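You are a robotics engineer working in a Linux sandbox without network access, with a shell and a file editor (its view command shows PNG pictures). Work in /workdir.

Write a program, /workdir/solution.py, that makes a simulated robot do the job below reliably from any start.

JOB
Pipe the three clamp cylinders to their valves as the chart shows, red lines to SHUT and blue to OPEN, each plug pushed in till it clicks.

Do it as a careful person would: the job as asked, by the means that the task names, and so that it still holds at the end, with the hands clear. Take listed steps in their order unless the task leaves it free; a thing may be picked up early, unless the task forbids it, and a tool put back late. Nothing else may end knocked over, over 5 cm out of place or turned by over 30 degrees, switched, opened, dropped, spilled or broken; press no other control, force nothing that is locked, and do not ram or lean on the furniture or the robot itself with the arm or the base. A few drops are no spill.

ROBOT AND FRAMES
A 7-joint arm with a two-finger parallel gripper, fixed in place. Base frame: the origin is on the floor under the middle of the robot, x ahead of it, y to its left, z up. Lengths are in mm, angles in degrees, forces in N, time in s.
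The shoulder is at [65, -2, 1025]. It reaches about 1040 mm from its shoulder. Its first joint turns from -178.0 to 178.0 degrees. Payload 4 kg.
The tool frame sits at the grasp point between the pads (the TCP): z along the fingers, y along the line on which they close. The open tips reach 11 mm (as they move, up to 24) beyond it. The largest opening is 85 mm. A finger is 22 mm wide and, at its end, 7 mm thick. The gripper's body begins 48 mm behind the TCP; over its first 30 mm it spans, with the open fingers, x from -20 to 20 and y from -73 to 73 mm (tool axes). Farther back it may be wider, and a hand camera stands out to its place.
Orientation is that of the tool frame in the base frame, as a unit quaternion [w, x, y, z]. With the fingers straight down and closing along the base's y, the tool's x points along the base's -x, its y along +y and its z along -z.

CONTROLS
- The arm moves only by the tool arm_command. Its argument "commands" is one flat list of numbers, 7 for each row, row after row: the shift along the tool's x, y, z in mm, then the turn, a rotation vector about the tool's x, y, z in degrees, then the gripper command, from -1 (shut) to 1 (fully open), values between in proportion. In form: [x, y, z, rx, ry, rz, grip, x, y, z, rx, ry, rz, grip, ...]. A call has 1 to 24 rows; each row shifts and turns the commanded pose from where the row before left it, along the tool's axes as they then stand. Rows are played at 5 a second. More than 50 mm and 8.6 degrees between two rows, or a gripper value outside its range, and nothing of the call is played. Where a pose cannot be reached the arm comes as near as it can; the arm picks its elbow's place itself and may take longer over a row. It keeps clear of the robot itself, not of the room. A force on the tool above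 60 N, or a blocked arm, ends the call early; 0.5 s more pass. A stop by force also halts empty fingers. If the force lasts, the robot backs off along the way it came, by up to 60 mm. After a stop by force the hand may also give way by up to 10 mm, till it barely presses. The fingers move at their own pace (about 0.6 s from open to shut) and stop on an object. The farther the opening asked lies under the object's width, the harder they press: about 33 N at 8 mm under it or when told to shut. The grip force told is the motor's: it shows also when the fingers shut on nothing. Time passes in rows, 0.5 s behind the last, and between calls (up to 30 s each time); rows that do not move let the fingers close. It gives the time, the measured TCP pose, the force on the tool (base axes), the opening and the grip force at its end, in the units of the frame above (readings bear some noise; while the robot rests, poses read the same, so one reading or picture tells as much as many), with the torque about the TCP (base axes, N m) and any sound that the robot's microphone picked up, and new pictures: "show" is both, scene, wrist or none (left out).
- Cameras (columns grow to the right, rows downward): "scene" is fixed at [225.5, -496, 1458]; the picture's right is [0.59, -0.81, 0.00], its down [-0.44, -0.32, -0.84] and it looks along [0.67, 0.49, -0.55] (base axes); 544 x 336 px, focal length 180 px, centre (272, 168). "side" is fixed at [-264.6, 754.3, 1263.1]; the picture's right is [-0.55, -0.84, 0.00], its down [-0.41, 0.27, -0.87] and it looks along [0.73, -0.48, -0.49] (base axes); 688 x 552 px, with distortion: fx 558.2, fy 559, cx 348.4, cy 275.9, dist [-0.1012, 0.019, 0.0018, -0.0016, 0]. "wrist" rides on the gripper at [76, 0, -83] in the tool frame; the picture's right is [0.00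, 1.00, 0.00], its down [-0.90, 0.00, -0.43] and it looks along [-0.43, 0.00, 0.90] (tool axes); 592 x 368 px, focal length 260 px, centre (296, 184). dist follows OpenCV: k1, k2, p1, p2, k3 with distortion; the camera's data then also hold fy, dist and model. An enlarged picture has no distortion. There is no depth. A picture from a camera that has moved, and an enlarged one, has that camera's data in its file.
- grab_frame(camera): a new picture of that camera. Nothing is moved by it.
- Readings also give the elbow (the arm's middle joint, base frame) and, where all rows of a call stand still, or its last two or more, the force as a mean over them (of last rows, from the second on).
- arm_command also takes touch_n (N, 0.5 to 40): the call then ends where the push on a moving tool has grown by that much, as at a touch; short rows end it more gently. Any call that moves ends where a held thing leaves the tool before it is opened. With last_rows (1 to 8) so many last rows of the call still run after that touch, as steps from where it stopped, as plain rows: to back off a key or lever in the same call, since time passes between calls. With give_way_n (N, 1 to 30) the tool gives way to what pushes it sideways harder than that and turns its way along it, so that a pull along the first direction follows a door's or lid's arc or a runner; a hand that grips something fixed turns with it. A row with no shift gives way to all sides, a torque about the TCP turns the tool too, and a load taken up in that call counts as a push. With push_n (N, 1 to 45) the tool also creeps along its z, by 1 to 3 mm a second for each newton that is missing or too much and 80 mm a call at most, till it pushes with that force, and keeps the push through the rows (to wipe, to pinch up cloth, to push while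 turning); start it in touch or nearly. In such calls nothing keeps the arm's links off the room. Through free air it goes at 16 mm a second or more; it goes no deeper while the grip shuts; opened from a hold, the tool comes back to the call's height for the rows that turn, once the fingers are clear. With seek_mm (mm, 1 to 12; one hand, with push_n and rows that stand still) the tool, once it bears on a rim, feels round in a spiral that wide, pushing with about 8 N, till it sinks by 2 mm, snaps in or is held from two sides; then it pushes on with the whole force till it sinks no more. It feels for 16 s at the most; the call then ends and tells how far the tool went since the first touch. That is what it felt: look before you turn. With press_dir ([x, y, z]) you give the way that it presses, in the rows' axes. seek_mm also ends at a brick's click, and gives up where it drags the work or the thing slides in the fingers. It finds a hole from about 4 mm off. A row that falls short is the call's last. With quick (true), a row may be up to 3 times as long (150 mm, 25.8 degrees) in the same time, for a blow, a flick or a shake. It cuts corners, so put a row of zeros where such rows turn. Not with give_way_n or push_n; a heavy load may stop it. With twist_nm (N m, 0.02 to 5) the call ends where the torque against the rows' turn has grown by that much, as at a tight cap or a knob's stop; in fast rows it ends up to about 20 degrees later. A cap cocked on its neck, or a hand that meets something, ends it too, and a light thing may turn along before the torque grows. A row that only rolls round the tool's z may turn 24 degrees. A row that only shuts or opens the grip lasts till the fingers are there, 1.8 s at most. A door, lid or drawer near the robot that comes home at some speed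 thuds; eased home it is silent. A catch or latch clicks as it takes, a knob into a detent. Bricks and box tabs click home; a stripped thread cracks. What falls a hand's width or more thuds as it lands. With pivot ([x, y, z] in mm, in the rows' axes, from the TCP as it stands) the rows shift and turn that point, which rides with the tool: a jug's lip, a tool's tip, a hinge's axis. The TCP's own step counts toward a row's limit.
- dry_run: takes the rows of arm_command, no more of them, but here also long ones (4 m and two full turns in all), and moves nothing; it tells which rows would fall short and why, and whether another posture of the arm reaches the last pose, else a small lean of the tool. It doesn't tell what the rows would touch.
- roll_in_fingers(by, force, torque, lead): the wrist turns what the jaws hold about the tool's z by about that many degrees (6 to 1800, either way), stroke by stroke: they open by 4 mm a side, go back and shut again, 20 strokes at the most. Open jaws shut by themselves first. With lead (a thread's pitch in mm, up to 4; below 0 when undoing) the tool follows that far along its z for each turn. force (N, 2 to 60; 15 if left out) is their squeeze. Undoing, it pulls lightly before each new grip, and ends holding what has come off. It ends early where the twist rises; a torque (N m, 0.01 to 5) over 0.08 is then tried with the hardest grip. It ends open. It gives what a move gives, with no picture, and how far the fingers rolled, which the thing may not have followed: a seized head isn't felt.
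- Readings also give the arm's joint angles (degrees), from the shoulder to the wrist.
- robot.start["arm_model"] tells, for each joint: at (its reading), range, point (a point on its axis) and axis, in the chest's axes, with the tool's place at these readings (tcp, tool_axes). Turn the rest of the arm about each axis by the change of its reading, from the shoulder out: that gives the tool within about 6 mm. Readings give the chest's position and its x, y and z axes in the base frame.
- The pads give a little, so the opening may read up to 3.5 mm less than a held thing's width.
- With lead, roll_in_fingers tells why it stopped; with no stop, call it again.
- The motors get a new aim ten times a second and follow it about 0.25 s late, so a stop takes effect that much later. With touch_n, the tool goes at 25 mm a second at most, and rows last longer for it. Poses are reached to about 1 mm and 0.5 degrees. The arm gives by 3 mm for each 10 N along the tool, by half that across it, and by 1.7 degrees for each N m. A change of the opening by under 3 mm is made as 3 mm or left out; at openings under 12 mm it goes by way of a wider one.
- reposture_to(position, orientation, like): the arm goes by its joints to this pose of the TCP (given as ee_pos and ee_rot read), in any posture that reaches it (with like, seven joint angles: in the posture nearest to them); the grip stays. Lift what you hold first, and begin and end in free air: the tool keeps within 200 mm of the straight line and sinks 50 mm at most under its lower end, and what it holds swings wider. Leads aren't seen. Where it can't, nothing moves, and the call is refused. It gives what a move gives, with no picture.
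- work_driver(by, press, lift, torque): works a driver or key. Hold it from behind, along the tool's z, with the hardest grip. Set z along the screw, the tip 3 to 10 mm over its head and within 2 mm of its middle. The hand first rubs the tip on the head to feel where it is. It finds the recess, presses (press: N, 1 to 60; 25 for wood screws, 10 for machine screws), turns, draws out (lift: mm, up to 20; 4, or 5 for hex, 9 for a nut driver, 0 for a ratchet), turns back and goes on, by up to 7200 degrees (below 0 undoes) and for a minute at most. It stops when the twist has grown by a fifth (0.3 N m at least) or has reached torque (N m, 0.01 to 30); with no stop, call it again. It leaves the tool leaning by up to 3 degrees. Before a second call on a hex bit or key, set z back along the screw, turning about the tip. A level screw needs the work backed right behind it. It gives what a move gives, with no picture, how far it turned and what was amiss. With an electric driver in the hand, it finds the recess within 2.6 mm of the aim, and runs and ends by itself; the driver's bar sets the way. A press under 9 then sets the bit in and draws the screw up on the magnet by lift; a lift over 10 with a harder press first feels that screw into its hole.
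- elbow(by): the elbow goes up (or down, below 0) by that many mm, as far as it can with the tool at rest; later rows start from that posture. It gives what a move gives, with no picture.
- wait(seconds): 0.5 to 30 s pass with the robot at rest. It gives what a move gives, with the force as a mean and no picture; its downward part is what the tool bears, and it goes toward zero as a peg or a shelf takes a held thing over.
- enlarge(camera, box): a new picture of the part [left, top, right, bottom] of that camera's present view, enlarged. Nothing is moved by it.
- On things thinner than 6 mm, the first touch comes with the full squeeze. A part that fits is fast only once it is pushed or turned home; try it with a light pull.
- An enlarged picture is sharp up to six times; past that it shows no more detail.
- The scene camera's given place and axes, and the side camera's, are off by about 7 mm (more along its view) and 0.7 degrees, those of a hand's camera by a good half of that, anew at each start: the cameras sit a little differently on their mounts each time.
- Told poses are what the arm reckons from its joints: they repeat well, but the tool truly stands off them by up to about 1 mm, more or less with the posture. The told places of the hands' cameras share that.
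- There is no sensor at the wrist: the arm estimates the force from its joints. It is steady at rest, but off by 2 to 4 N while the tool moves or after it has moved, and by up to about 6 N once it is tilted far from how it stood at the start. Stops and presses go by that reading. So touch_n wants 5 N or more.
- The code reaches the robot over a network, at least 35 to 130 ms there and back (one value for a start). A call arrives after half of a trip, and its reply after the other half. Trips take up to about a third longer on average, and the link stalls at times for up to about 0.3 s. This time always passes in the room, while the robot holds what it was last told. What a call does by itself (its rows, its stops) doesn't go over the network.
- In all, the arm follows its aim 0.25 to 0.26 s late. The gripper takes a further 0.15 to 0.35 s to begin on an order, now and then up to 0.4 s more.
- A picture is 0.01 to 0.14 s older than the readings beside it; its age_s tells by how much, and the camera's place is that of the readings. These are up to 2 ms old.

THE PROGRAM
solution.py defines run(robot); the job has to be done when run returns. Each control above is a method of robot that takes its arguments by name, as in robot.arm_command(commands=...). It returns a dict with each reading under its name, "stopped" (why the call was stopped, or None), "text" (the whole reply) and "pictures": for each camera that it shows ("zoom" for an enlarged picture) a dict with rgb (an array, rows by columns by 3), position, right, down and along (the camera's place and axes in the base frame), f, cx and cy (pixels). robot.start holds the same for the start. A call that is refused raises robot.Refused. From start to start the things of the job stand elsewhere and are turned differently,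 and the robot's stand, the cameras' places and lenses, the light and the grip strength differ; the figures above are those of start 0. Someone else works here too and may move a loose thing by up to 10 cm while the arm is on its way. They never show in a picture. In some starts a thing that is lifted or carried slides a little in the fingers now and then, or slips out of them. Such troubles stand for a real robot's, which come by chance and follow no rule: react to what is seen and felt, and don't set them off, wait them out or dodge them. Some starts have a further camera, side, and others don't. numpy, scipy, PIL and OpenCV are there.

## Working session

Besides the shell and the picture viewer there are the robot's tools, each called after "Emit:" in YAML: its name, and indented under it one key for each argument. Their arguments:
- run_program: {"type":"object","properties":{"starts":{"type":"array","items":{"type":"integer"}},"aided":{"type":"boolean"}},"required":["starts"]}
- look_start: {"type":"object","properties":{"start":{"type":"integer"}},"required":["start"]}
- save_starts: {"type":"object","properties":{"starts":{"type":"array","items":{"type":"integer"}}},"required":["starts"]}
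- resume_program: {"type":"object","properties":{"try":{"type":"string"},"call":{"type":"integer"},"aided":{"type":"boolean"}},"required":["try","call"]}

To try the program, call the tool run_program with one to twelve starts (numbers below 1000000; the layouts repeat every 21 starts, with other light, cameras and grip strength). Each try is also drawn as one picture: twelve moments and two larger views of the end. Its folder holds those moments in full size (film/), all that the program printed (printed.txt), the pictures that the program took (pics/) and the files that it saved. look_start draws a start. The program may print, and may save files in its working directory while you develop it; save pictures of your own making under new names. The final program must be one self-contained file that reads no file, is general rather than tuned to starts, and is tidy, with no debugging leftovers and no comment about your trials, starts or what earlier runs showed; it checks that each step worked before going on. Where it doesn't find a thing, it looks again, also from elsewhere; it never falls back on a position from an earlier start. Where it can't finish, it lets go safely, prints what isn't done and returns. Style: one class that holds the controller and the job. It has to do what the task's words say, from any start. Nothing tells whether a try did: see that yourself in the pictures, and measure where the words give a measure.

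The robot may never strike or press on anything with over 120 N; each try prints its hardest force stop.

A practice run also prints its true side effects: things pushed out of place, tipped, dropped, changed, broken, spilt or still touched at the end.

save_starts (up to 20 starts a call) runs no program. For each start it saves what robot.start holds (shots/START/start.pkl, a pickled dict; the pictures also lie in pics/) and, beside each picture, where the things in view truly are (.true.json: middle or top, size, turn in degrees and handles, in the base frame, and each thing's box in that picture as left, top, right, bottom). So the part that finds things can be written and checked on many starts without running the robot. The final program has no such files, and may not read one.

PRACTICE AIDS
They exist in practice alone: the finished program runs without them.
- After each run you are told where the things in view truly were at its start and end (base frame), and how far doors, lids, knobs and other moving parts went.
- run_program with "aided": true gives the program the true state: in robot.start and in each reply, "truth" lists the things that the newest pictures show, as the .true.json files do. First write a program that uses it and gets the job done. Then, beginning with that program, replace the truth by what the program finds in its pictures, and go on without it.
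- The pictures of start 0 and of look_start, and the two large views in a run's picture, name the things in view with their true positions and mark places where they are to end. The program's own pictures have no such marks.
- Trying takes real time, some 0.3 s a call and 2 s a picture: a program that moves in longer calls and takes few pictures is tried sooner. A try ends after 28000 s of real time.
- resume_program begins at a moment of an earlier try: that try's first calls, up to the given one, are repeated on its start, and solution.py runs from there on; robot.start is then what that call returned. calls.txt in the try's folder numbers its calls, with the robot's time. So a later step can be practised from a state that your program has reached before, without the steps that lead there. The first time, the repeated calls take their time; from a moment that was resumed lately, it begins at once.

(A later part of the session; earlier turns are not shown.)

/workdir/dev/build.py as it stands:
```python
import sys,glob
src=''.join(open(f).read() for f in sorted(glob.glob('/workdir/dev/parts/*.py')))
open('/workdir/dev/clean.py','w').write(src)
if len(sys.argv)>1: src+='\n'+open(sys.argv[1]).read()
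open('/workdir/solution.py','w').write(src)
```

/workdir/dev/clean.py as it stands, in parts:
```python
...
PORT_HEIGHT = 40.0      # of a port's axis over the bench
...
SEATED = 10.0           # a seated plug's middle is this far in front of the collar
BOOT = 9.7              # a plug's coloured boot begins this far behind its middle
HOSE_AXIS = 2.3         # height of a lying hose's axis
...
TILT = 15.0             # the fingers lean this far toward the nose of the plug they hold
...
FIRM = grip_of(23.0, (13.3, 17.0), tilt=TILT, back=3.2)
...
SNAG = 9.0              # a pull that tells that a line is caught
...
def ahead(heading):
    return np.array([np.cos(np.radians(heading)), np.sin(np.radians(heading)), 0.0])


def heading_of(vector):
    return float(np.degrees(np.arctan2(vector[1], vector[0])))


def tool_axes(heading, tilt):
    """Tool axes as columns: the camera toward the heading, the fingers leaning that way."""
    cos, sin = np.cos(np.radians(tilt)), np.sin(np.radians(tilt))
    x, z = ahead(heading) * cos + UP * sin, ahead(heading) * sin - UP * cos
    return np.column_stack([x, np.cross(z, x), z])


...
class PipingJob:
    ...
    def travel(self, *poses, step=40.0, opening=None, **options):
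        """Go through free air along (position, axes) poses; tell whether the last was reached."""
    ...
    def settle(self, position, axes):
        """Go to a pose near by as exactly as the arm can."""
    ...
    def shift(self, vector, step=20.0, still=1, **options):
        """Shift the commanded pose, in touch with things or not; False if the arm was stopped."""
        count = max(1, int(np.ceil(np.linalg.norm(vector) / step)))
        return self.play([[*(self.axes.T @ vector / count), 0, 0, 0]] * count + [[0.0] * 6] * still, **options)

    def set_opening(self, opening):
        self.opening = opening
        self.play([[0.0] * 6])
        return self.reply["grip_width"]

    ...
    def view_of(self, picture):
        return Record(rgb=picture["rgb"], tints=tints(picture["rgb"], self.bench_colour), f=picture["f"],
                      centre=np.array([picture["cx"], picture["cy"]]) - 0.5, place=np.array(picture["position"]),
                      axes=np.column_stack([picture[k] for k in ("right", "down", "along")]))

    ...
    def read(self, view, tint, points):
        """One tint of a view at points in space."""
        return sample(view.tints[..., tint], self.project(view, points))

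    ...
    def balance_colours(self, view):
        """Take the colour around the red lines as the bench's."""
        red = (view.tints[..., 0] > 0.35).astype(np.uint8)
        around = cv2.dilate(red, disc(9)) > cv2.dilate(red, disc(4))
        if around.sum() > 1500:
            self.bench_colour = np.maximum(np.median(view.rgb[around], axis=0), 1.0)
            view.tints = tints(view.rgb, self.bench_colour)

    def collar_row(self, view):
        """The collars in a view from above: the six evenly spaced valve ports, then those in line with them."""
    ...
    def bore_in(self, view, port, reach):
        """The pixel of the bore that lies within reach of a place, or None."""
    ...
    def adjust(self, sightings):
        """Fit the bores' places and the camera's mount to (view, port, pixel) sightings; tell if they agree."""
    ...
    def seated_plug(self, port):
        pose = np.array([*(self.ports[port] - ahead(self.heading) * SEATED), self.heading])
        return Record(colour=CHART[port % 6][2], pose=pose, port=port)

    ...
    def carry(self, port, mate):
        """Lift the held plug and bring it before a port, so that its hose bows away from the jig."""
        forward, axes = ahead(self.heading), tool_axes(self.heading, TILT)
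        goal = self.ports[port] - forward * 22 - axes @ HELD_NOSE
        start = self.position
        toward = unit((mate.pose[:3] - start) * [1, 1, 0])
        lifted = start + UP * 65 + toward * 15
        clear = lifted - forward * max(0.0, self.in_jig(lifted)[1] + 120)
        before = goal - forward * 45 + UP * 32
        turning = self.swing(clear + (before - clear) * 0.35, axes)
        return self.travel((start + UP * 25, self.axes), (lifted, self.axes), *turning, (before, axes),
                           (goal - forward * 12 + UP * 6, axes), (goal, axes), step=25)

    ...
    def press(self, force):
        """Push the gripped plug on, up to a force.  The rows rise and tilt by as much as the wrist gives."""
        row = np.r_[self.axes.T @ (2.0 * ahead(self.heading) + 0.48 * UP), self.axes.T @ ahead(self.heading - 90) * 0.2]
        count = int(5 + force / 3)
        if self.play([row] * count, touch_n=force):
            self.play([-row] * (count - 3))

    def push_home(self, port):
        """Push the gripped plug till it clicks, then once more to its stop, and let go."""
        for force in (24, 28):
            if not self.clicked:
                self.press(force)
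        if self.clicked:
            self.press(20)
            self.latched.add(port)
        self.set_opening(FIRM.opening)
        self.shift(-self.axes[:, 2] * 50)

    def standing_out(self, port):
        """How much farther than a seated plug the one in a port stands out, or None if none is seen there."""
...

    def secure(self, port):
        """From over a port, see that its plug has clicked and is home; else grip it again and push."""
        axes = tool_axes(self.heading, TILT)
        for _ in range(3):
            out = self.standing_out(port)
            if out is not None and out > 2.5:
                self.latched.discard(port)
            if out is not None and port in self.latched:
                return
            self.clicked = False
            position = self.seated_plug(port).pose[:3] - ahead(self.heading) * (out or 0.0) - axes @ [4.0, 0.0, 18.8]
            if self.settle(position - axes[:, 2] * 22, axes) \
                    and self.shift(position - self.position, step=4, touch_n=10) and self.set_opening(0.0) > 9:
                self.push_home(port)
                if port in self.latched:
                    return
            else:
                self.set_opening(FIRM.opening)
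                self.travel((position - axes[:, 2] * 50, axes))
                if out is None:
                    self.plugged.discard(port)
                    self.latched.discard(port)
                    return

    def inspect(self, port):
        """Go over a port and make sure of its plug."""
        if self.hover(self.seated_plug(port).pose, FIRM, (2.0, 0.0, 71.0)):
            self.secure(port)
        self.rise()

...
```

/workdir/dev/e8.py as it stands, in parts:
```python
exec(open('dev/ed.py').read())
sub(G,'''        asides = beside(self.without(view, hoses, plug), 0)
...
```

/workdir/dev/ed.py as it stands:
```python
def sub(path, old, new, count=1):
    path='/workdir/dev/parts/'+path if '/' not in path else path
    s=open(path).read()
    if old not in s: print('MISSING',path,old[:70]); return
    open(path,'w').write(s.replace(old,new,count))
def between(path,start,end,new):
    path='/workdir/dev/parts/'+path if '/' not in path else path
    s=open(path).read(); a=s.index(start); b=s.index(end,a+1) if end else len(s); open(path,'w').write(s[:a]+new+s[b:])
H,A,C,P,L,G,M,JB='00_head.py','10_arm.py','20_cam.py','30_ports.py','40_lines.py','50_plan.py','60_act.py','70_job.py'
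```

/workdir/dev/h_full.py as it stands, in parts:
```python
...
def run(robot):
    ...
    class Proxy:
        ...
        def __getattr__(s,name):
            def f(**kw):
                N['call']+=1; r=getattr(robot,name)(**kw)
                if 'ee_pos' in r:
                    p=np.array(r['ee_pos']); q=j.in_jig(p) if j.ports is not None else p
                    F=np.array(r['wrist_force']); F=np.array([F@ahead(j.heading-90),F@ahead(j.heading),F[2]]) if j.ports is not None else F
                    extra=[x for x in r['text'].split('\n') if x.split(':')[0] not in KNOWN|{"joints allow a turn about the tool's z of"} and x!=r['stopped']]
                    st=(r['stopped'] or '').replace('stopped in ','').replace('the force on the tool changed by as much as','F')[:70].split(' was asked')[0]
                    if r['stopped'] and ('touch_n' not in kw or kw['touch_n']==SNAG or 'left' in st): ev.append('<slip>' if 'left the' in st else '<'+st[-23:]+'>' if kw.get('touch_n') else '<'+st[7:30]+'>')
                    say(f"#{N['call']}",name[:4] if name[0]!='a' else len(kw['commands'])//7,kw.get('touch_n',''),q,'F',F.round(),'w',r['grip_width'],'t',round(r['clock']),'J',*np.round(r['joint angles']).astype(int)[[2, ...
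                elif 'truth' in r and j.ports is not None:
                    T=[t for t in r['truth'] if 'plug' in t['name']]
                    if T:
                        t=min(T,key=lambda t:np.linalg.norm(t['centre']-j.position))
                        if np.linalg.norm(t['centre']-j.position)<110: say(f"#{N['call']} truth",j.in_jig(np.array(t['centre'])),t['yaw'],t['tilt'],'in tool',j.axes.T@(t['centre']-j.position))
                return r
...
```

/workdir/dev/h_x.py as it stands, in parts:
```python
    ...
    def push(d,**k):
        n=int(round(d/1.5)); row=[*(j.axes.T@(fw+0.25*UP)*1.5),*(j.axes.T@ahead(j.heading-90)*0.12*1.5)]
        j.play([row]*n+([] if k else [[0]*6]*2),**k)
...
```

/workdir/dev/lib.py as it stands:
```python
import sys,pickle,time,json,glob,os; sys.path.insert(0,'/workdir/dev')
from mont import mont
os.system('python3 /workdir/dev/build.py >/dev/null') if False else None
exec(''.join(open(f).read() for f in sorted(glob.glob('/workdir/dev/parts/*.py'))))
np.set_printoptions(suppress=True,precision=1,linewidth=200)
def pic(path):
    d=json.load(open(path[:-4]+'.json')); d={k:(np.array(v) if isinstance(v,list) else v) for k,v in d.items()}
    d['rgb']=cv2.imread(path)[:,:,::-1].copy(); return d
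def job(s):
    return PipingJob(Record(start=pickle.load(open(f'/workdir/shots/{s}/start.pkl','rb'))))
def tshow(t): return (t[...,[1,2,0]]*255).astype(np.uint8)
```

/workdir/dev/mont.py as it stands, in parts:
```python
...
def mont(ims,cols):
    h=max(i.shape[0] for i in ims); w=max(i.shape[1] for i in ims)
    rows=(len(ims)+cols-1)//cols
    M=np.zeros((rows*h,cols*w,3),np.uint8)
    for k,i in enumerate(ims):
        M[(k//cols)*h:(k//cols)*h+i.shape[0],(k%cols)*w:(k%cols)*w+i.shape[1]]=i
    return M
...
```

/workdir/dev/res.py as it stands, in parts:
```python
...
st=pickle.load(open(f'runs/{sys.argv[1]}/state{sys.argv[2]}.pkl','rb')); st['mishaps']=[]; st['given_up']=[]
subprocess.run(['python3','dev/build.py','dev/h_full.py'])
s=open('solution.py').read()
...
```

```bash
cd /workdir; grep -B1 standing_out runs/024_start8/log.txt | grep -v '^--' | paste - - | sed -E 's/ +/ /g; s/in tool.*</</' | cut -c1-110; for d in runs/02[23]_start*; do echo $d $(grep standing_out $d/log.txt | awk '{print $4}' | sort -n | tr '\n' ' '); done; grep -A22 "plug_in.*->7 " runs/023_start10/log.txt | tail -12 | cut -c1-150;  grep -A50 "plug_in.*->7 " runs/023_start10/log.txt | tail -28 | cut -c1-150
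```

```text
 #38 truth [392.4 -9. 39.6] 138.0 91 < standing_out 8 0.6
 #45 truth [-0.1 -8.6 39.6] -45.0 90 < standing_out 0 0.5
 #48 truth [36. -9.3 39.6] -45.0 90 < standing_out 1 0.4
 #51 truth [71.4 -9.2 39.6] -44.0 91 < standing_out 2 0.8
 #54 truth [71.4 -9.2 39.6] -44.0 91 < standing_out 3 0.9
 #57 truth [143.5 -9.2 39.6] -45.0 90 < standing_out 4 0.5
 #60 truth [180.3 -9.2 39.6] -44.0 90 < standing_out 5 0.5
 #63 truth [292. -9.1 39.6] 135.0 90 < standing_out 6 0.5
 #66 truth [328. -8.3 39.6] 136.0 90 < standing_out 7 0.5
 #69 truth [392.4 -9. 39.6] 138.0 91 < standing_out 8 0.5
 #72 truth [392.4 -9. 39.6] 138.0 91 < standing_out 9 0.4
 #75 truth [491.4 -8.9 39.6] 137.0 91 < standing_out 10 0.5
 #78 truth [527.4 -11. 39.6] 167.0 91 < standing_out 11 2.5
runs/022_start2 0.1 0.1 0.2 0.2 0.2 0.3 0.3 0.3 0.3 0.3 0.3 0.4 0.4 0.5 0.5 0.5 0.5 0.5 0.5 0.6 0.6 0.6 0.6 0.9
runs/022_start6 0.1 0.1 0.1 0.2 0.2 0.2 0.2 0.2 0.3 0.3 0.3 0.3 0.3 0.3 0.4 0.4 0.4 0.4 0.4 0.4 0.5 0.5 0.6 0.9
runs/022_start7 -0.1 -0.0 -0.0 -0.0 -0.0 0.1 0.1 0.1 0.1 0.2 0.2 0.2 0.2 0.2 0.3 0.3 0.3 0.3 0.3 0.3 0.3 0.4 0.4 0.6
runs/022_start8 None None None None 0.1 0.2 0.2 0.2 0.2 0.2 0.2 0.3 0.3 0.3 0.3 0.3 0.3 0.3 0.4 0.4 0.4 0.4 0.4 0.5 0.5 0.5 0.5 0.5 0.6 1.8 2.5 2.9 2.9 3.1 3.3
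runs/023_start10 0.1 0.2 0.2 0.3 0.3 0.3 0.3 0.4 0.4 0.4 0.4 0.4 0.5 0.5 0.5 0.5 0.5 0.5 0.6 0.7 0.9 0.9 1.0 2.9
runs/023_start11 -0.2 0.1 0.2 0.2 0.2 0.2 0.3 0.3 0.3 0.3 0.3 0.4 0.4 0.4 0.4 0.4 0.5 0.5 0.5 0.5 0.5 0.5 0.6 0.7
runs/023_start13 -0.0 -0.0 0.1 0.1 0.2 0.2 0.2 0.2 0.2 0.3 0.3 0.4 0.4 0.5 0.5 0.5 0.5 0.6 0.6 0.7 0.7 0.7 0.8 1.0
runs/023_start14 -0.1 -0.0 0.1 0.1 0.1 0.1 0.1 0.1 0.1 0.1 0.2 0.2 0.2 0.3 0.3 0.3 0.4 0.5 0.5 0.5 0.6 0.6 0.6 0.6
runs/023_start16 0.1 0.1 0.2 0.3 0.3 0.3 0.3 0.3 0.4 0.4 0.4 0.4 0.6 0.7 0.7 0.7 0.7 0.7 0.8 0.8 0.8 0.8 0.8 0.8
runs/023_start8 0.2 0.3 0.3 0.3 0.3 0.4 0.4 0.5 0.5 0.5 0.8
   #78 1  [480.4 -74.9  26.7] F [ 1. -2.  1.] w 15.8 t 134 J 20 -11 32 -30  
  < take [488 -73 -77]
  > carry 7 B[ 36 -10   0]p1 (#78)
   #79 23  [327.3 -52.9  59.4] F [ 0. -0. -0.] w 15.8 t 139 J -16 5 25 28  
  < carry True
  < nose_in_hand [24.2  0.4 27. ]
  > enter 7 [24.2  0.4 27. ] (#80)
   #81 2  [328.1 -34.8  59.5] F [ 0. -1. -0.] w 15.8 t 140 J -15 6 27 27  
   #82 12 11 [327.3 -22.9  60.3] F [ 1. -1.  1.] w 15.8 t 143 J -15 6 29 26 row 11: F 
  < enter True
  > push_home 7 (#82)
   #83 13 24 [327.5 -19.8  59.6] F [ 0.  0. -0.] w 15.8 t 145 J -15 5 30 26 row 10: F 
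   #84 14 28 [327.5 -17.   59.4] F [-0. -1.  1.] w 15.8 t 148 J -15 5 31 26 row 12: F 
   #85 1  [327.6 -16.9  59.5] F [-0.  1.  1.] w 22.4 t 149 J -15 5 31 26  
   #86 4  [329.  -28.5 107.6] F [-1. -0.  0.] w 22.4 t 151 J -17 4 37 27  
  > secure 7 (#86)
   < standing_out 7 2.9
   #88 3  [327.6 -28.   78.4] F [ 1. -0.  0.] w 22.8 t 152 J -16 5 31 27  
   #89 2  [327.7 -26.5  78.4] F [ 1. -1.  0.] w 22.4 t 153 J -16 5 30 26  
   #90 2  [328.3 -27.3  78.1] F [ 0. -1.  0.] w 22.4 t 154 J -15 6 30 26  
   #91 7 10 [327.7 -22.5  57.4] F [1. 0. 0.] w 22.4 t 156 J -14 6 28 26  
   #92 1  [327.1 -22.5  57.3] F [-1. -2.  1.] w 15.8 t 157 J -14 6 28 26  
   > push_home 7 (#92)
    #93 13 24 [327.2 -18.1  56.5] F [-1.  1.  0.] w 15.8 t 160 J -15 6 29 26 row 12: F heard: snap
    #94 11 20 [327.2 -18.2  56.1] F [-1. -2.  2.] w 15.8 t 162 J -15 6 28 26 row 8: F 
    #95 1  [327.1 -17.7  56.5] F [-1. -1.  0.] w 23.8 t 164 J -16 5 27 26  
    #96 4  [327.1 -30.9 104.9] F [0. 0. 0.] w 23.8 t 165 J -17 4 33 27  
 #97 3  [327.6 -31.6 170.4] F [0. 0. 0.] w 23.8 t 166 J -19 3 42 27  
 > survey 0 (#97)
  #98 7  [ 243.8 -196.9  351.3] F [ 0. -1.  1.] w 85.1 t 168 J -21 -10 68 38  
 < survey 
 sv 4 emptied []
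   line R[ 476 -139  -91]s1.57 R[ -96 -129   89]s1.47 m54 L532
   line R[ 563 -226  -88]s1.51 R[  -8 -234   91]s1.57 m55 L533
   line R[426 -87 -97]s1.60 R[-136   -7   85]s1.42 m54 L533
   line B[ 629 -185  -89]s1.45 B[  58 -196   88]s1.42 m53 L534
   line B[ 545 -146  -85]s1.52 B[ -26 -191   94]s1.50 m52 L534
 > plug_in  task R[426 -87 -97]s1.60->8 m54 FIRM@[426 -87 -97] (#100)
  > take  FIRM@[426 -87 -97] (#100)
   #101 19  [371.  -80.1  90.2] F [ 0. -1.  1.] w 22.8 t 174 J -2 23 44 -88  
```

```bash
cd /workdir; cat > dev/e9.py <<'E'
exec(open('dev/ed.py').read())
between(M,'    def secure','    def inspect','''    def secure(self, port):
        """From over a port, see that its plug has clicked and is home; else grip it again and push."""
        axes = tool_axes(self.heading, TILT)
        for tries_left in (3, 2, 1, 0):
            out = self.standing_out(port)
            if out is not None and out < HOME and port in self.latched:
                return
            if not tries_left or (out or 0.0) > DETENT:
                self.latched.discard(port)
            if not tries_left:
                return
            self.clicked = port in self.latched
            position = self.seated_plug(port).pose[:3] - ahead(self.heading) * (out or 0.0) - axes @ [4.0, 0.0, 18.8]
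            if self.settle(position - axes[:, 2] * 22, axes) \\
                    and self.shift(position - self.position, step=4, touch_n=10) and self.set_opening(0.0) > 9:
                self.push_home(port)
                if out is None and port in self.latched:
                    return
            else:
                self.set_opening(FIRM.opening)
                self.travel((position - axes[:, 2] * 50, axes))
                if out is None:
                    self.plugged.discard(port)
                    self.latched.discard(port)
                    return

''')
sub(M,'self.press(20)','self.press(22)')
sub(H,'''BOOT = 9.7 ''','''HOME = 1.4              # a plug that seems to stand out by less than this is seated
DETENT = 4.0            # one that stands out by more has to click anew
BOOT = 9.7 ''')
sub(M,'(goal, axes), step=25)','(goal, axes), step=25, touch_n=2 * SNAG)')
sub('dev/h_full.py',"kw['touch_n']==SNAG","kw['touch_n'] in (SNAG,2*SNAG)")
sub('dev/h_full.py',"r<1.6","r<1.2")
E
python3 dev/e9.py; python3 dev/build.py dev/h_full.py; python3 -c "import solution"
```

```text
(no output)
```

Emit:
run_program:
  starts: [8,17,18,19,20,0]
  aided: true

```text
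start 8: the program ran to its end; ended at 782 s after 423 calls; force stops 0; side effects: none; picture: runs/025_start8/film.png
truly, at the start (base frame, mm): red air line middle [363.0, 170.0, 743.0]; red air plug middle [168.0, 378.0, 747.0], turned 43.0 degrees; red air plug middle [558.0, -38.0, 747.0], turned 43.0 degrees; red air line middle [380.0, 292.0, 743.0]; red air plug middle [190.0, 504.0, 747.0], turned 42.0 degrees; red air plug middle [570.0, 80.0, 747.0], turned 42.0 degrees; red air line middle [472.0, 383.0, 743.0]; red air plug middle [287.0, 599.0, 747.0], turned 37.0 degrees; red air plug middle [661.0, 169.0, 747.0], turned 41.0 degrees; blue air line middle [463.0, 146.0, 743.0]; blue air plug middle [253.0, 339.0, 747.0], turned 47.0 degrees; blue air plug middle [673.0, -47.0, 747.0], turned 47.0 degrees; blue air line middle [554.0, 173.0, 743.0]; blue air plug middle [346.0, 368.0, 747.0], turned 47.0 degrees; blue air plug middle [762.0, -22.0, 747.0], turned 47.0 degrees; blue air line middle [513.0, 263.0, 743.0]
truly, at the end (base frame, mm): red air line middle [379.0, 285.0, 758.0]; red air plug middle [365.0, 486.0, 780.0], turned -45.0 degrees; red air plug middle [572.0, 279.0, 780.0], turned 136.0 degrees; red air line middle [444.0, 238.0, 758.0]; red air plug middle [416.0, 435.0, 780.0], turned -44.0 degrees; red air plug middle [643.0, 209.0, 780.0], turned -49.0 degrees; red air line middle [494.0, 199.0, 759.0]; red air plug middle [467.0, 384.0, 780.0], turned -45.0 degrees; red air plug middle [713.0, 138.0, 780.0], turned 135.0 degrees; blue air line middle [526.0, 153.0, 757.0]; blue air plug middle [493.0, 358.0, 780.0], turned -45.0 degrees; blue air plug middle [739.0, 112.0, 780.0], turned 136.0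 degrees; blue air line middle [443.0, 252.0, 756.0]; blue air plug middle [391.0, 460.0, 780.0], turned -45.0 degrees; blue air plug middle [597.0, 253.0, 780.0], turned 136.0 degrees; blue air line middle [470.0, 215.0, 754.0]
l21/0 f P3 f P9 f P1 f P7 f P2 l+17 f P8 f <slip> f P10 l21/0 f P4 f! f! f P11 l f P5 f P6 f P0

start 17: the program ran to its end; ended at 870 s after 450 calls; force stops 0; side effects: none; picture: runs/025_start17/film.png
truly, at the start (base frame, mm): red air line middle [436.0, 84.0, 743.0]; red air plug middle [233.0, 285.0, 747.0], turned 45.0 degrees; red air plug middle [638.0, -116.0, 747.0], turned 45.0 degrees; red air line middle [460.0, 194.0, 743.0]; red air plug middle [262.0, 399.0, 747.0], turned 44.0 degrees; red air plug middle [659.0, -10.0, 747.0], turned 44.0 degrees; red air line middle [508.0, 251.0, 743.0]; red air plug middle [315.0, 461.0, 747.0], turned 43.0 degrees; red air plug middle [701.0, 41.0, 747.0], turned 43.0 degrees; blue air line middle [555.0, 57.0, 743.0]; blue air plug middle [339.0, 244.0, 747.0], turned 49.0 degrees; blue air plug middle [771.0, -128.0, 747.0], turned 49.0 degrees; blue air line middle [535.0, 148.0, 743.0]; blue air plug middle [335.0, 351.0, 747.0], turned 45.0 degrees; blue air plug middle [736.0, -54.0, 747.0], turned 45.0 degrees; blue air line middle [572.0, 266.0, 743.0]
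truly, at the end (base frame, mm): red air line middle [574.0, 105.0, 761.0]; red air plug middle [538.0, 313.0, 780.0], turned -45.0 degrees; red air plug middle [784.0, 67.0, 780.0], turned 135.0 degrees; red air line middle [447.0, 217.0, 758.0]; red air plug middle [436.0, 415.0, 780.0], turned -45.0 degrees; red air plug middle [643.0, 209.0, 780.0], turned 135.0 degrees; red air line middle [507.0, 172.0, 754.0]; red air plug middle [487.0, 364.0, 780.0], turned -45.0 degrees; red air plug middle [713.0, 138.0, 780.0], turned -45.0 degrees; blue air line middle [599.0, 82.0, 756.0]; blue air plug middle [564.0, 288.0, 780.0], turned -45.0 degrees; blue air plug middle [809.0, 42.0, 780.0], turned 136.0 degrees; blue air line middle [534.0, 143.0, 756.0]; blue air plug middle [513.0, 339.0, 780.0], turned -45.0 degrees; blue air plug middle [739.0, 112.0, 780.0], turned 135.0 degrees; blue air line middle [461.0, 221.0, 754.0]
l14/0 p l27/0! l-13! l-13u p f P2 f P8 f P9 l f P3 p f P7 f P1 f P11 f P5 f P0 l f P6 f P4 f P10

start 18: the program ran to its end; ended at 3859 s after 2355 calls; force stops 0; side effects: none; picture: runs/025_start18/film.png
truly, at the start (base frame, mm): red air line middle [352.0, 261.0, 743.0]; red air plug middle [146.0, 459.0, 747.0], turned 46.0 degrees; red air plug middle [557.0, 64.0, 747.0], turned 46.0 degrees; red air line middle [401.0, 318.0, 743.0]; red air plug middle [216.0, 534.0, 747.0], turned 41.0 degrees; red air plug middle [591.0, 106.0, 747.0], turned 41.0 degrees; red air line middle [421.0, 388.0, 743.0]; red air plug middle [221.0, 591.0, 747.0], turned 45.0 degrees; red air plug middle [621.0, 185.0, 747.0], turned 45.0 degrees; blue air line middle [448.0, 214.0, 743.0]; blue air plug middle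 [255.0, 423.0, 747.0], turned 43.0 degrees; blue air plug middle [642.0, 5.0, 747.0], turned 43.0 degrees; blue air line middle [514.0, 255.0, 743.0]; blue air plug middle [329.0, 470.0, 747.0], turned 31.0 degrees; blue air plug middle [723.0, 61.0, 747.0], turned 48.0 degrees; blue air line middle [567.0, 310.0, 743.0]
truly, at the end (base frame, mm): red air line middle [500.0, 248.0, 760.0]; red air plug middle [467.0, 455.0, 780.0], turned -7.0 degrees; red air plug middle [713.0, 209.0, 780.0], turned 172.0 degrees; red air line middle [378.0, 359.0, 756.0]; red air plug middle [365.0, 557.0, 780.0], turned -40.0 degrees; red air plug middle [572.0, 350.0, 780.0], turned -137.0 degrees; red air line middle [457.0, 297.0, 754.0]; red air plug middle [416.0, 506.0, 780.0], turned -37.0 degrees; red air plug middle [643.0, 279.0, 780.0], turned 135.0 degrees; blue air line middle [532.0, 221.0, 756.0]; blue air plug middle [493.0, 429.0, 780.0], turned -37.0 degrees; blue air plug middle [739.0, 183.0, 780.0], turned -5.0 degrees; blue air line middle [415.0, 327.0, 756.0]; blue air plug middle [391.0, 531.0, 780.0], turned -36.0 degrees; blue air plug middle [597.0, 325.0, 780.0], turned -113.0 degrees; blue air line middle [459.0, 288.0, 755.0]
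Not done: 1A to clamp 1 SHUT.
Not done: 1B to clamp 1 OPEN.
Not done: 2A to clamp 2 SHUT.
Not done: 2B to clamp 2 OPEN.
Not done: 3A to clamp 3 SHUT.
Not done: 3B to clamp 3 OPEN.
f P3 out3:4.3 NOCLICK out3:4.4 NOCLICK out3:4.3 NOCLICK out3:4.3 l14/0 f! f! l! lu f P9! f P9 out9:4.5 NOCLICK out9:4.7 NOCLICK out9:4.5 NOCLICK out9:4.7 out9:4.7 NOCLICK out9:4.4 NOCLICK out9:4.8 NOCLICK out9:4.7 f P2 out2:4.3 NOCLICK out2:4.4 NOCLICK out2:4.6 NOCLICK out2:4.4 out9:4.8 NOCLICK out9:4.6 NOCLICK out9:4.6 NOCLICK out9:4.4 l f P8! f! f! l l! lu f P8 out8:4.7 NOCLICK out8:4.8 NOCLICK out8:4.5 NOCLICK out8:5.0 out8:4.8 NOCLICK out8:4.7 NOCLICK out8:4.7 NOCLICK out8:4.5 out8:4.8 NOCLICK out8:4.7 NOCLICK out8:4.8 NOCLICK out8:4.6 f P1 out1:4.4 NOCLICK out1:4.2 NOCLICK out1:4.5 NOCLICK out1:4.4 ? C l l ? C l ? C l l! lu f P7 out7:4.8 NOCLICK out7:4.8 NOCLICK out7:4.9 NOCLICK out7:4.5 l14/0 f! out7:4.6 NOCLICK out7:4.7 NOCLICK out7:4.7 NOCLICK out7:4.5 f! f P0! f P0! f P6! f <slip> f P6! f P6! out7:4.6 NOCLICK out7:4.7 NOCLICK out7:4.4 NOCLICK out7:4.4 f P11 out11:4.7 NOCLICK out11:4.6 NOCLICK out11:4.4 NOCLICK out11:4.4 f P5 out5:4.1 NOCLICK out5:4.3 NOCLICK out5:4.1 NOCLICK out5:4.4 l f P0 out0:4.4 NOCLICK out0:4.2 NOCLICK out0:4.5 NOCLICK out0:4.4 l <slip> l f! l f P6 out6:4.5 NOCLICK out6:4.4 NOCLICK out6:4.3 NOCLICK out6:4.6 out6:4.7 NOCLICK out6:4.3 NOCLICK out6:4.6 NOCLICK out6:4.7 out6:4.5 NOCLICK out6:4.6 NOCLICK out6:4.5 NOCLICK out6:4.6 f P4 out4:4.2 NOCLICK out4:4.2 NOCLICK out4:4.3 NOCLICK out4:4.4 l f <slip> f P10! f P10! l f P10! f P10! l f P10! f P10! l out4:4.2 NOCLICK out4:4.3 NOCLICK out4:4.5 NOCLICK out4:4.4 f P10 out10:4.5 NOCLICK out10:4.6 NOCLICK out10:4.4 NOCLICK out10:4.6 out0:4.5 NOCLICK out0:4.1 NOCLICK out0:4.3 NOCLICK out0:4.2 out1:4.5 NOCLICK out1:4.4 NOCLICK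 out1:4.4 NOCLICK out1:4.2 out2:4.4 NOCLICK out2:4.5 NOCLICK out2:4.3 NOCLICK out2:4.5 out3:4.5 NOCLICK out3:4.4 NOCLICK out3:4.3 NOCLICK out3:4.4 out4:4.3 NOCLICK out4:4.4 NOCLICK out4:4.4 NOCLICK out4:4.3 out5:4.2 NOCLICK out5:4.2 NOCLICK out5:4.2 NOCLICK out5:4.4 out6:4.3 NOCLICK out6:4.6 NOCLICK out6:4.6 NOCLICK out6:4.5 out7:4.7 NOCLICK out7:4.7 NOCLICK out7:4.5 NOCLICK out7:4.6 out8:4.8 NOCLICK out8:4.9 NOCLICK out8:4.8 NOCLICK out8:4.7 out9:4.6 NOCLICK out9:4.4 NOCLICK out9:4.6 NOCLICK out9:4.8 out10:4.3 NOCLICK out10:4.5 NOCLICK out10:4.6 NOCLICK out10:4.5 out11:4.8 NOCLICK out11:4.2 NOCLICK out11:4.4 NOCLICK out11:4.5

start 19: the program ran to its end; ended at 964 s after 509 calls; force stops 0; side effects: none; picture: runs/025_start19/film.png
truly, at the start (base frame, mm): red air line middle [231.0, 250.0, 743.0]; red air plug middle [45.0, 466.0, 747.0], turned 41.0 degrees; red air plug middle [417.0, 33.0, 747.0], turned 41.0 degrees; red air line middle [335.0, 233.0, 743.0]; red air plug middle [125.0, 426.0, 747.0], turned 47.0 degrees; red air plug middle [545.0, 40.0, 747.0], turned 47.0 degrees; red air line middle [423.0, 236.0, 743.0]; red air plug middle [220.0, 436.0, 747.0], turned 45.0 degrees; red air plug middle [626.0, 36.0, 747.0], turned 45.0 degrees; blue air line middle [297.0, 207.0, 744.0]; blue air plug middle [63.0, 358.0, 747.0], turned 76.0 degrees; blue air plug middle [506.0, 14.0, 747.0], turned 47.0 degrees; blue air line middle [394.0, 331.0, 743.0]; blue air plug middle [209.0, 544.0, 747.0], turned 48.0 degrees; blue air plug middle [607.0, 153.0, 747.0], turned 62.0 degrees; blue air line middle [501.0, 241.0, 744.0]
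truly, at the end (base frame, mm): red air line middle [422.0, 188.0, 760.0]; red air plug middle [397.0, 384.0, 780.0], turned -45.0 degrees; red air plug middle [643.0, 138.0, 780.0], turned -71.0 degrees; red air line middle [337.0, 275.0, 757.0]; red air plug middle [295.0, 485.0, 780.0], turned 128.0 degrees; red air plug middle [501.0, 279.0, 780.0], turned 152.0 degrees; red air line middle [382.0, 228.0, 755.0]; red air plug middle [345.0, 435.0, 780.0], turned -45.0 degrees; red air plug middle [572.0, 209.0, 780.0], turned 135.0 degrees; blue air line middle [452.0, 163.0, 757.0]; blue air plug middle [422.0, 359.0, 780.0], turned -45.0 degrees; blue air plug middle [668.0, 112.0, 780.0], turned 135.0 degrees; blue air line middle [387.0, 227.0, 758.0]; blue air plug middle [371.0, 409.0, 780.0], turned -45.0 degrees; blue air plug middle [597.0, 183.0, 780.0], turned 135.0 degrees; blue air line middle [368.0, 249.0, 756.0]
? ? l! ? ? lu l21/0 p l <slip> l f <slip> l14/0 f P1 l14/0 f P7 f P8 f P2 l f P9 l f P3 f P0 f P6 f P4 f P10 f P11 f P5

start 20: the program ran to its end; ended at 729 s after 374 calls; force stops 0; side effects: none; picture: runs/025_start20/film.png
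truly, at the start (base frame, mm): red air line middle [337.0, -128.0, 743.0]; red air plug middle [326.0, 157.0, 747.0], turned 2.0 degrees; red air plug middle [348.0, -412.0, 747.0], turned 2.0 degrees; red air line middle [411.0, -109.0, 743.0]; red air plug middle [404.0, 176.0, 747.0], turned 2.0 degrees; red air plug middle [420.0, -394.0, 747.0], turned 2.0 degrees; red air line middle [485.0, -108.0, 743.0]; red air plug middle [503.0, 176.0, 747.0], turned -4.0 degrees; red air plug middle [466.0, -393.0, 747.0], turned -4.0 degrees; blue air line middle [353.0, -220.0, 743.0]; blue air plug middle [372.0, 64.0, 747.0], turned -4.0 degrees; blue air plug middle [336.0, -505.0, 747.0], turned -4.0 degrees; blue air line middle [451.0, -232.0, 743.0]; blue air plug middle [454.0, 53.0, 747.0], turned 0.0 degrees; blue air plug middle [449.0, -517.0, 747.0], turned 0.0 degrees; blue air line middle [517.0, -255.0, 743.0]
truly, at the end (base frame, mm): red air line middle [431.0, -85.0, 760.0]; red air plug middle [552.0, 85.0, 780.0], turned -90.0 degrees; red air plug middle [552.0, -207.0, 780.0], turned 89.0 degrees; red air line middle [434.0, -218.0, 756.0]; red air plug middle [552.0, -59.0, 780.0], turned 53.0 degrees; red air plug middle [552.0, -407.0, 780.0], turned 90.0 degrees; red air line middle [429.0, -151.0, 756.0]; red air plug middle [552.0, 13.0, 780.0], turned -90.0 degrees; red air plug middle [552.0, -307.0, 780.0], turned 90.0 degrees; blue air line middle [442.0, -249.0, 762.0]; blue air plug middle [552.0, -95.0, 780.0], turned -90.0 degrees; blue air plug middle [552.0, -443.0, 780.0], turned 90.0 degrees; blue air line middle [434.0, -128.0, 755.0]; blue air plug middle [552.0, 49.0, 780.0], turned -90.0 degrees; blue air plug middle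 [552.0, -243.0, 780.0], turned 90.0 degrees; blue air line middle [432.0, -183.0, 755.0]
l21/0 f P9 f P3 f P2 l f P8 f P1 f P7 f P10 f P4 f P5 f P11 f P0 f P6

start 0: the program ran to its end; ended at 729 s after 389 calls; force stops 0; side effects: none; picture: runs/025_start0/film.png
truly, at the start (base frame, mm): red air line middle [348.0, 256.0, 743.0]; red air plug middle [146.0, 456.0, 747.0], turned 45.0 degrees; red air plug middle [550.0, 55.0, 747.0], turned 45.0 degrees; red air line middle [407.0, 300.0, 743.0]; red air plug middle [193.0, 488.0, 747.0], turned 49.0 degrees; red air plug middle [621.0, 112.0, 747.0], turned 49.0 degrees; red air line middle [394.0, 401.0, 743.0]; red air plug middle [194.0, 604.0, 747.0], turned 44.0 degrees; red air plug middle [593.0, 197.0, 747.0], turned 44.0 degrees; blue air line middle [462.0, 223.0, 743.0]; blue air plug middle [253.0, 416.0, 747.0], turned 47.0 degrees; blue air plug middle [672.0, 30.0, 747.0], turned 47.0 degrees; blue air line middle [516.0, 253.0, 743.0]; blue air plug middle [321.0, 461.0, 747.0], turned 43.0 degrees; blue air plug middle [710.0, 45.0, 747.0], turned 43.0 degrees; blue air line middle [487.0, 421.0, 743.0]
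truly, at the end (base frame, mm): red air line middle [378.0, 357.0, 759.0]; red air plug middle [366.0, 556.0, 780.0], turned -45.0 degrees; red air plug middle [572.0, 350.0, 780.0], turned 135.0 degrees; red air line middle [496.0, 260.0, 756.0]; red air plug middle [467.0, 455.0, 780.0], turned -45.0 degrees; red air plug middle [713.0, 209.0, 780.0], turned 135.0 degrees; red air line middle [443.0, 308.0, 755.0]; red air plug middle [416.0, 506.0, 780.0], turned -45.0 degrees; red air plug middle [643.0, 279.0, 780.0], turned 135.0 degrees; blue air line middle [529.0, 221.0, 758.0]; blue air plug middle [493.0, 429.0, 780.0], turned -45.0 degrees; blue air plug middle [739.0, 183.0, 780.0], turned 135.0 degrees; blue air line middle [465.0, 281.0, 756.0]; blue air plug middle [442.0, 480.0, 780.0], turned -45.0 degrees; blue air plug middle [668.0, 254.0, 780.0], turned 135.0 degrees; blue air line middle [431.0, 321.0, 756.0]
l14/0 f P1 f P7 l f P8 f P2 f P9 l0/20 f P3 f P10 l0/32 f P4 f P5 f P11 f P6 f P0
```

```bash
cd /workdir; head -62 runs/025_start18/log.txt | grep -v "line " | cut -c1-160; for d in runs/02[235]_start*; do echo $d $(tail -1 $d/log.txt); done; ls runs/025_start18/pics | head -30 | tr '\n' ' '
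```

```text
 #1 2  [ 405.4  197.4 1109.8] F [0. 0. 0.] w 85.1 t 1 J -38 9 87 141  
 #2 repo  [ 367.2  325.9 1102.6] F [ 2. -2. -0.] w 85.1 t 9 J -5 1 68 -1  
 > measure_ports (#3)
  #4 10  [  37.4 -178.9  207.6] F [ 2.  1. -0.] w 85.1 t 12 J -15 -6 46 45  
  #6 10  [  88.3 -179.5  200. ] F [4. 0. 0.] w 85.1 t 14 J 20 6 20 -20  
  #8 10  [ 142.5 -179.3  206.9] F [3. 0. 0.] w 85.1 t 17 J 36 -1 51 -62  
  #10 10  [ 460.6 -178.9  207.9] F [2. 1. 2.] w 85.1 t 20 J 32 -13 47 -14  
  #12 10  [ 407.2 -178.3  199.4] F [ 4. -0.  0.] w 85.1 t 22 J -3 -30 30 59  
  #14 10  [ 354.5 -180.   207.2] F [ 3. -0.  2.] w 85.1 t 25 J -10 -12 61 89  
 > survey 0 (#15)
  #16 10  [ 243.3 -197.6  352.6] F [ 3.  0. -0.] w 85.1 t 29 J -4 -2 62 11  
 < survey 
 sv 0 emptied []
 > feel_bench  (#18)
  #19 10  [ 191.  -130.6   82.8] F [5. 0. 2.] w 0.0 t 34 J -2 4 17 -3  
  #21 4  [189.9 -71.3  47.5] F [ 2. -2. 12.] w 0.0 t 35 J -3 4 19 -3  
  #22 20 6 [189.7 -71.   47.5] F [2. 1. 1.] w 0.0 t 36 J -3 4 19 -3 row 2: F 
  #23 5  [190.3 -71.4 169.5] F [5. 1. 1.] w 0.0 t 38 J -4 4 36 -2  
  #24 10  [ 379.6 -130.5   82.8] F [4. 0. 0.] w 0.0 t 40 J -10 0 23 26  
  #25 truth [448.3 -94.4  28.6] 45.0 90 in tool [20.7 68.7 61.7]
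  #26 4  [380.4 -71.7  47.4] F [ 1. -3. 12.] w 0.0 t 42 J -8 0 26 23  
  #27 20 6 [380.7 -71.6  47.5] F [4. 1. 2.] w 0.0 t 43 J -8 0 26 23 row 2: F 
  #28 5  [380.  -72.7 169.9] F [ 3.  1. -1.] w 0.0 t 45 J -9 0 42 22  
 > survey 0 (#28)
  #29 7  [ 245.2 -197.7  351.6] F [3. 2. 0.] w 85.1 t 47 J -12 -1 66 10  
 < survey 
 sv 1 emptied []
 > plug_in  task B[ 33 -63  95]s1.55->3 p89 (#31)
  > take  FIRM@[ 33 -63  95] (#31)
   #32 19  [ 88.1 -58.4  90.4] F [1. 1. 1.] w 22.9 t 53 J -30 10 56 84  
    #33 truth [ 40.3 -99.1   6.6] 31.0 90 in tool [ 28.  -36.5  94.1]
   < close_look  FIRM@[ 33 -63  95] [ 38 -64  93]
   > lower FIRM [ 38 -64  93] (#33)
    #34 5  [ 46.5 -62.7  50.1] F [2. 1. 0.] w 22.9 t 55 J -28 10 50 79  
    #35 2  [ 45.9 -63.3  46. ] F [3. 1. 0.] w 22.9 t 56 J -27 10 49 79  
    #36 2  [ 47.1 -62.8  45.1] F [ 2.  0. -1.] w 22.9 t 57 J -28 9 49 79  
    #37 2  [ 46.1 -63.6  45.6] F [3. 1. 1.] w 22.9 t 58 J -27 10 49 79  
    #38 14 6 [ 46.5 -62.8  25.6] F [2. 1. 2.] w 22.9 t 61 J -27 10 47 79 row 11: F 
    #39 2  [ 45.6 -63.5  26.7] F [2. 1. 1.] w 22.9 t 62 J -27 10 47 79  
   < lower True
   #40 1  [ 45.7 -63.5  26.8] F [2. 1. 1.] w 15.9 t 63 J -27 10 47 79  
  < take [ 38 -64  93]
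  > carry 3 B[608 -34 -88]s1.47 (#40)
   #41 24 18.0 [107.9 -53.9  59.9] F [3. 1. 1.] w 15.9 t 74 J 10 -10 27 0  
  < carry True
   #42 truth [ 40.3 -99.1   6.6] 31.0 90 in tool [-57.2 -68.   39.4]
  < nose_in_hand [24.7 -2.7 27.1]
  > enter 3 [24.7 -2.7 27.1] (#42)
   #43 2  [110.5 -34.9  59.7] F [3. 0. 1.] w 15.9 t 75 J 11 -12 30 1  
   #44 12 11 [112.6 -25.9  59.6] F [ 6. -0.  0.] w 15.9 t 78 J 12 -11 32 1 row 8: F 
runs/022_start2 mount [-1.7 -1.1 3.1 -0.3 -0.1 -0.3] bench 740.2037335860791
runs/022_start6 mount [-1.4 1.1 -4.3 -0.2 -0.3 0.3] bench 740.6537335860792
runs/022_start7 mount [ 0.5 -2.7 2.6 0.1 -0.2 -0. ] bench 740.303733586079
runs/022_start8 mount [ 6.5 -2.3 -0.5 -0.1 0.4 0.2] bench 740.303733586079
runs/023_start10 mount [-3. -3.6 6.1 -0.3 0.5 0.1] bench 740.4537335860791
runs/023_start11 mount [-4.4 -0.9 3.6 0. 0.4 -0.3] bench 740.6537335860792
runs/023_start13 mount [-3.7 0.5 -4.1 -0. -0.2 -0.2] bench 739.9037335860792
runs/023_start14 mount [-2.3 0.3 -0.2 0.2 0.3 -0.3] bench 740.2037335860791
runs/023_start16 mount [-1.5 -2.7 1.2 0.2 0.1 -0.4] bench 740.2537335860791
runs/023_start8 mount [ 6.7 -2.1 -0.5 -0.1 0.4 0.3] bench 740.303733586079
runs/025_start0 mount [ -2.1 1.9 -10.8 0.3 -0.3 -0.4] bench 740.303733586079
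runs/025_start17 mount [ 1.1 -1. 4.3 -0.1 -0.1 0.5] bench 740.1037335860792
runs/025_start18 mount [-7.8 4.1 -2.4 -0.8 0.9 0.1] bench 740.3537335860791
runs/025_start19 mount [-0.8 -0.4 2.4 -0. -0.3 -0.2] bench 740.3037335860791
runs/025_start20 mount [-1.4 4.6 -1. 0.1 -0.2 0.4] bench 740.4537335860791
runs/025_start8 mount [ 6.5 -2.2 -0.6 -0.1 0.4 0.2] bench 740.4537335860791
000_scene.json 000_scene.png 000_side.json 000_side.png 000_wrist.json 000_wrist.png 004_wrist.json 004_wrist.png 006_zoom.json 006_zoom.png 009_zoom.json 009_zoom.png 011_zoom.json 011_zoom.png 014_zoom.json 014_zoom.png 016_zoom.json 016_zoom.png 019_zoom.json 019_zoom.png 021_zoom.json 021_zoom.png 022_zoom.json 022_zoom.png 025_zoom.json 025_zoom.png 031_zoom.json 031_zoom.png 037_zoom.json 037_zoom.png 
```

```bash
cd /workdir; cat > dev/t_cal.py <<'E'
exec(open('dev/lib2.py').read())
def calib(d,verbose=True):
    s=int(d.split('start')[1])%21; j=job(s)
    W=sorted(glob.glob(d+'/pics/*_wrist.png'))[1:]; Z=sorted(glob.glob(d+'/pics/*_zoom.png'))
    for w in W:
        v=j.view_of(pic(w)); j.balance_colours(v); row=j.collar_row(v)
        if row is not None: j.heading=heading_of(row[-1]-row[0])+90; j.bench=row[0,2]-PORT_HEIGHT; j.ports=row
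    views=[j.view_of(pic(z)) for z in Z[:6]]
    return j,views
if __name__=='__main__':
    d=sys.argv[1]; j,views=calib(d); print(j.ports[[0,11]],j.bench_colour)
    for reach in (15,8,4):
        S=[(v,n,j.bore_in(v,p,reach)) for v in views for n,p in enumerate(j.ports)]; S=[s for s in S if s[2] is not None]
        ok=j.adjust(S); print(ok,[[n for v2,n,_ in S if v2 is v] for v in views],j.mount,j.ports[[0,11]].ravel())
    ims=[]
    for v in views:
        im=v.rgb[:,:,::-1].copy()
        for v2,n,px in S:
            if v2 is v: cv2.circle(im,tuple(np.int32(px*16)),40,(0,255,0),1,cv2.LINE_AA,4)
        ims.append(im[60:320])
    cv2.imwrite('dev/v.png',mont(ims,2))
E
python3 dev/t_cal.py runs/025_start18
```

```text
[[378.6 573.3 780.7]
 [748.  200.7 780.7]] [178. 172. 151.]
True [[], [0, 1, 2, 3, 4, 5], [0, 1, 2, 3, 4, 5], [6, 7, 8, 9, 10, 11], [6, 7, 8, 9, 10, 11], [8, 10, 11]] [-7.7  0.2 19.3 -0.8  0.9  0.1] [370.5 568.6 758.4 743.7 195.5 758.3]
True [[5], [0, 1, 2, 3, 4, 5], [0, 1, 2, 3, 4, 5], [6, 7, 8, 9, 10, 11], [6, 7, 8, 9, 10, 11], [8, 10, 11]] [-7.8  0.1 19.3 -0.8  0.9  0.1] [370.5 568.6 758.4 743.7 195.5 758.3]
True [[5], [0, 1, 2, 3, 4, 5], [0, 1, 2, 3, 4, 5], [6, 7, 8, 9, 10, 11], [6, 7, 8, 9, 10, 11], [8, 10, 11]] [-7.8  0.1 19.3 -0.8  0.9  0.1] [370.5 568.6 758.4 743.7 195.5 758.3]
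```

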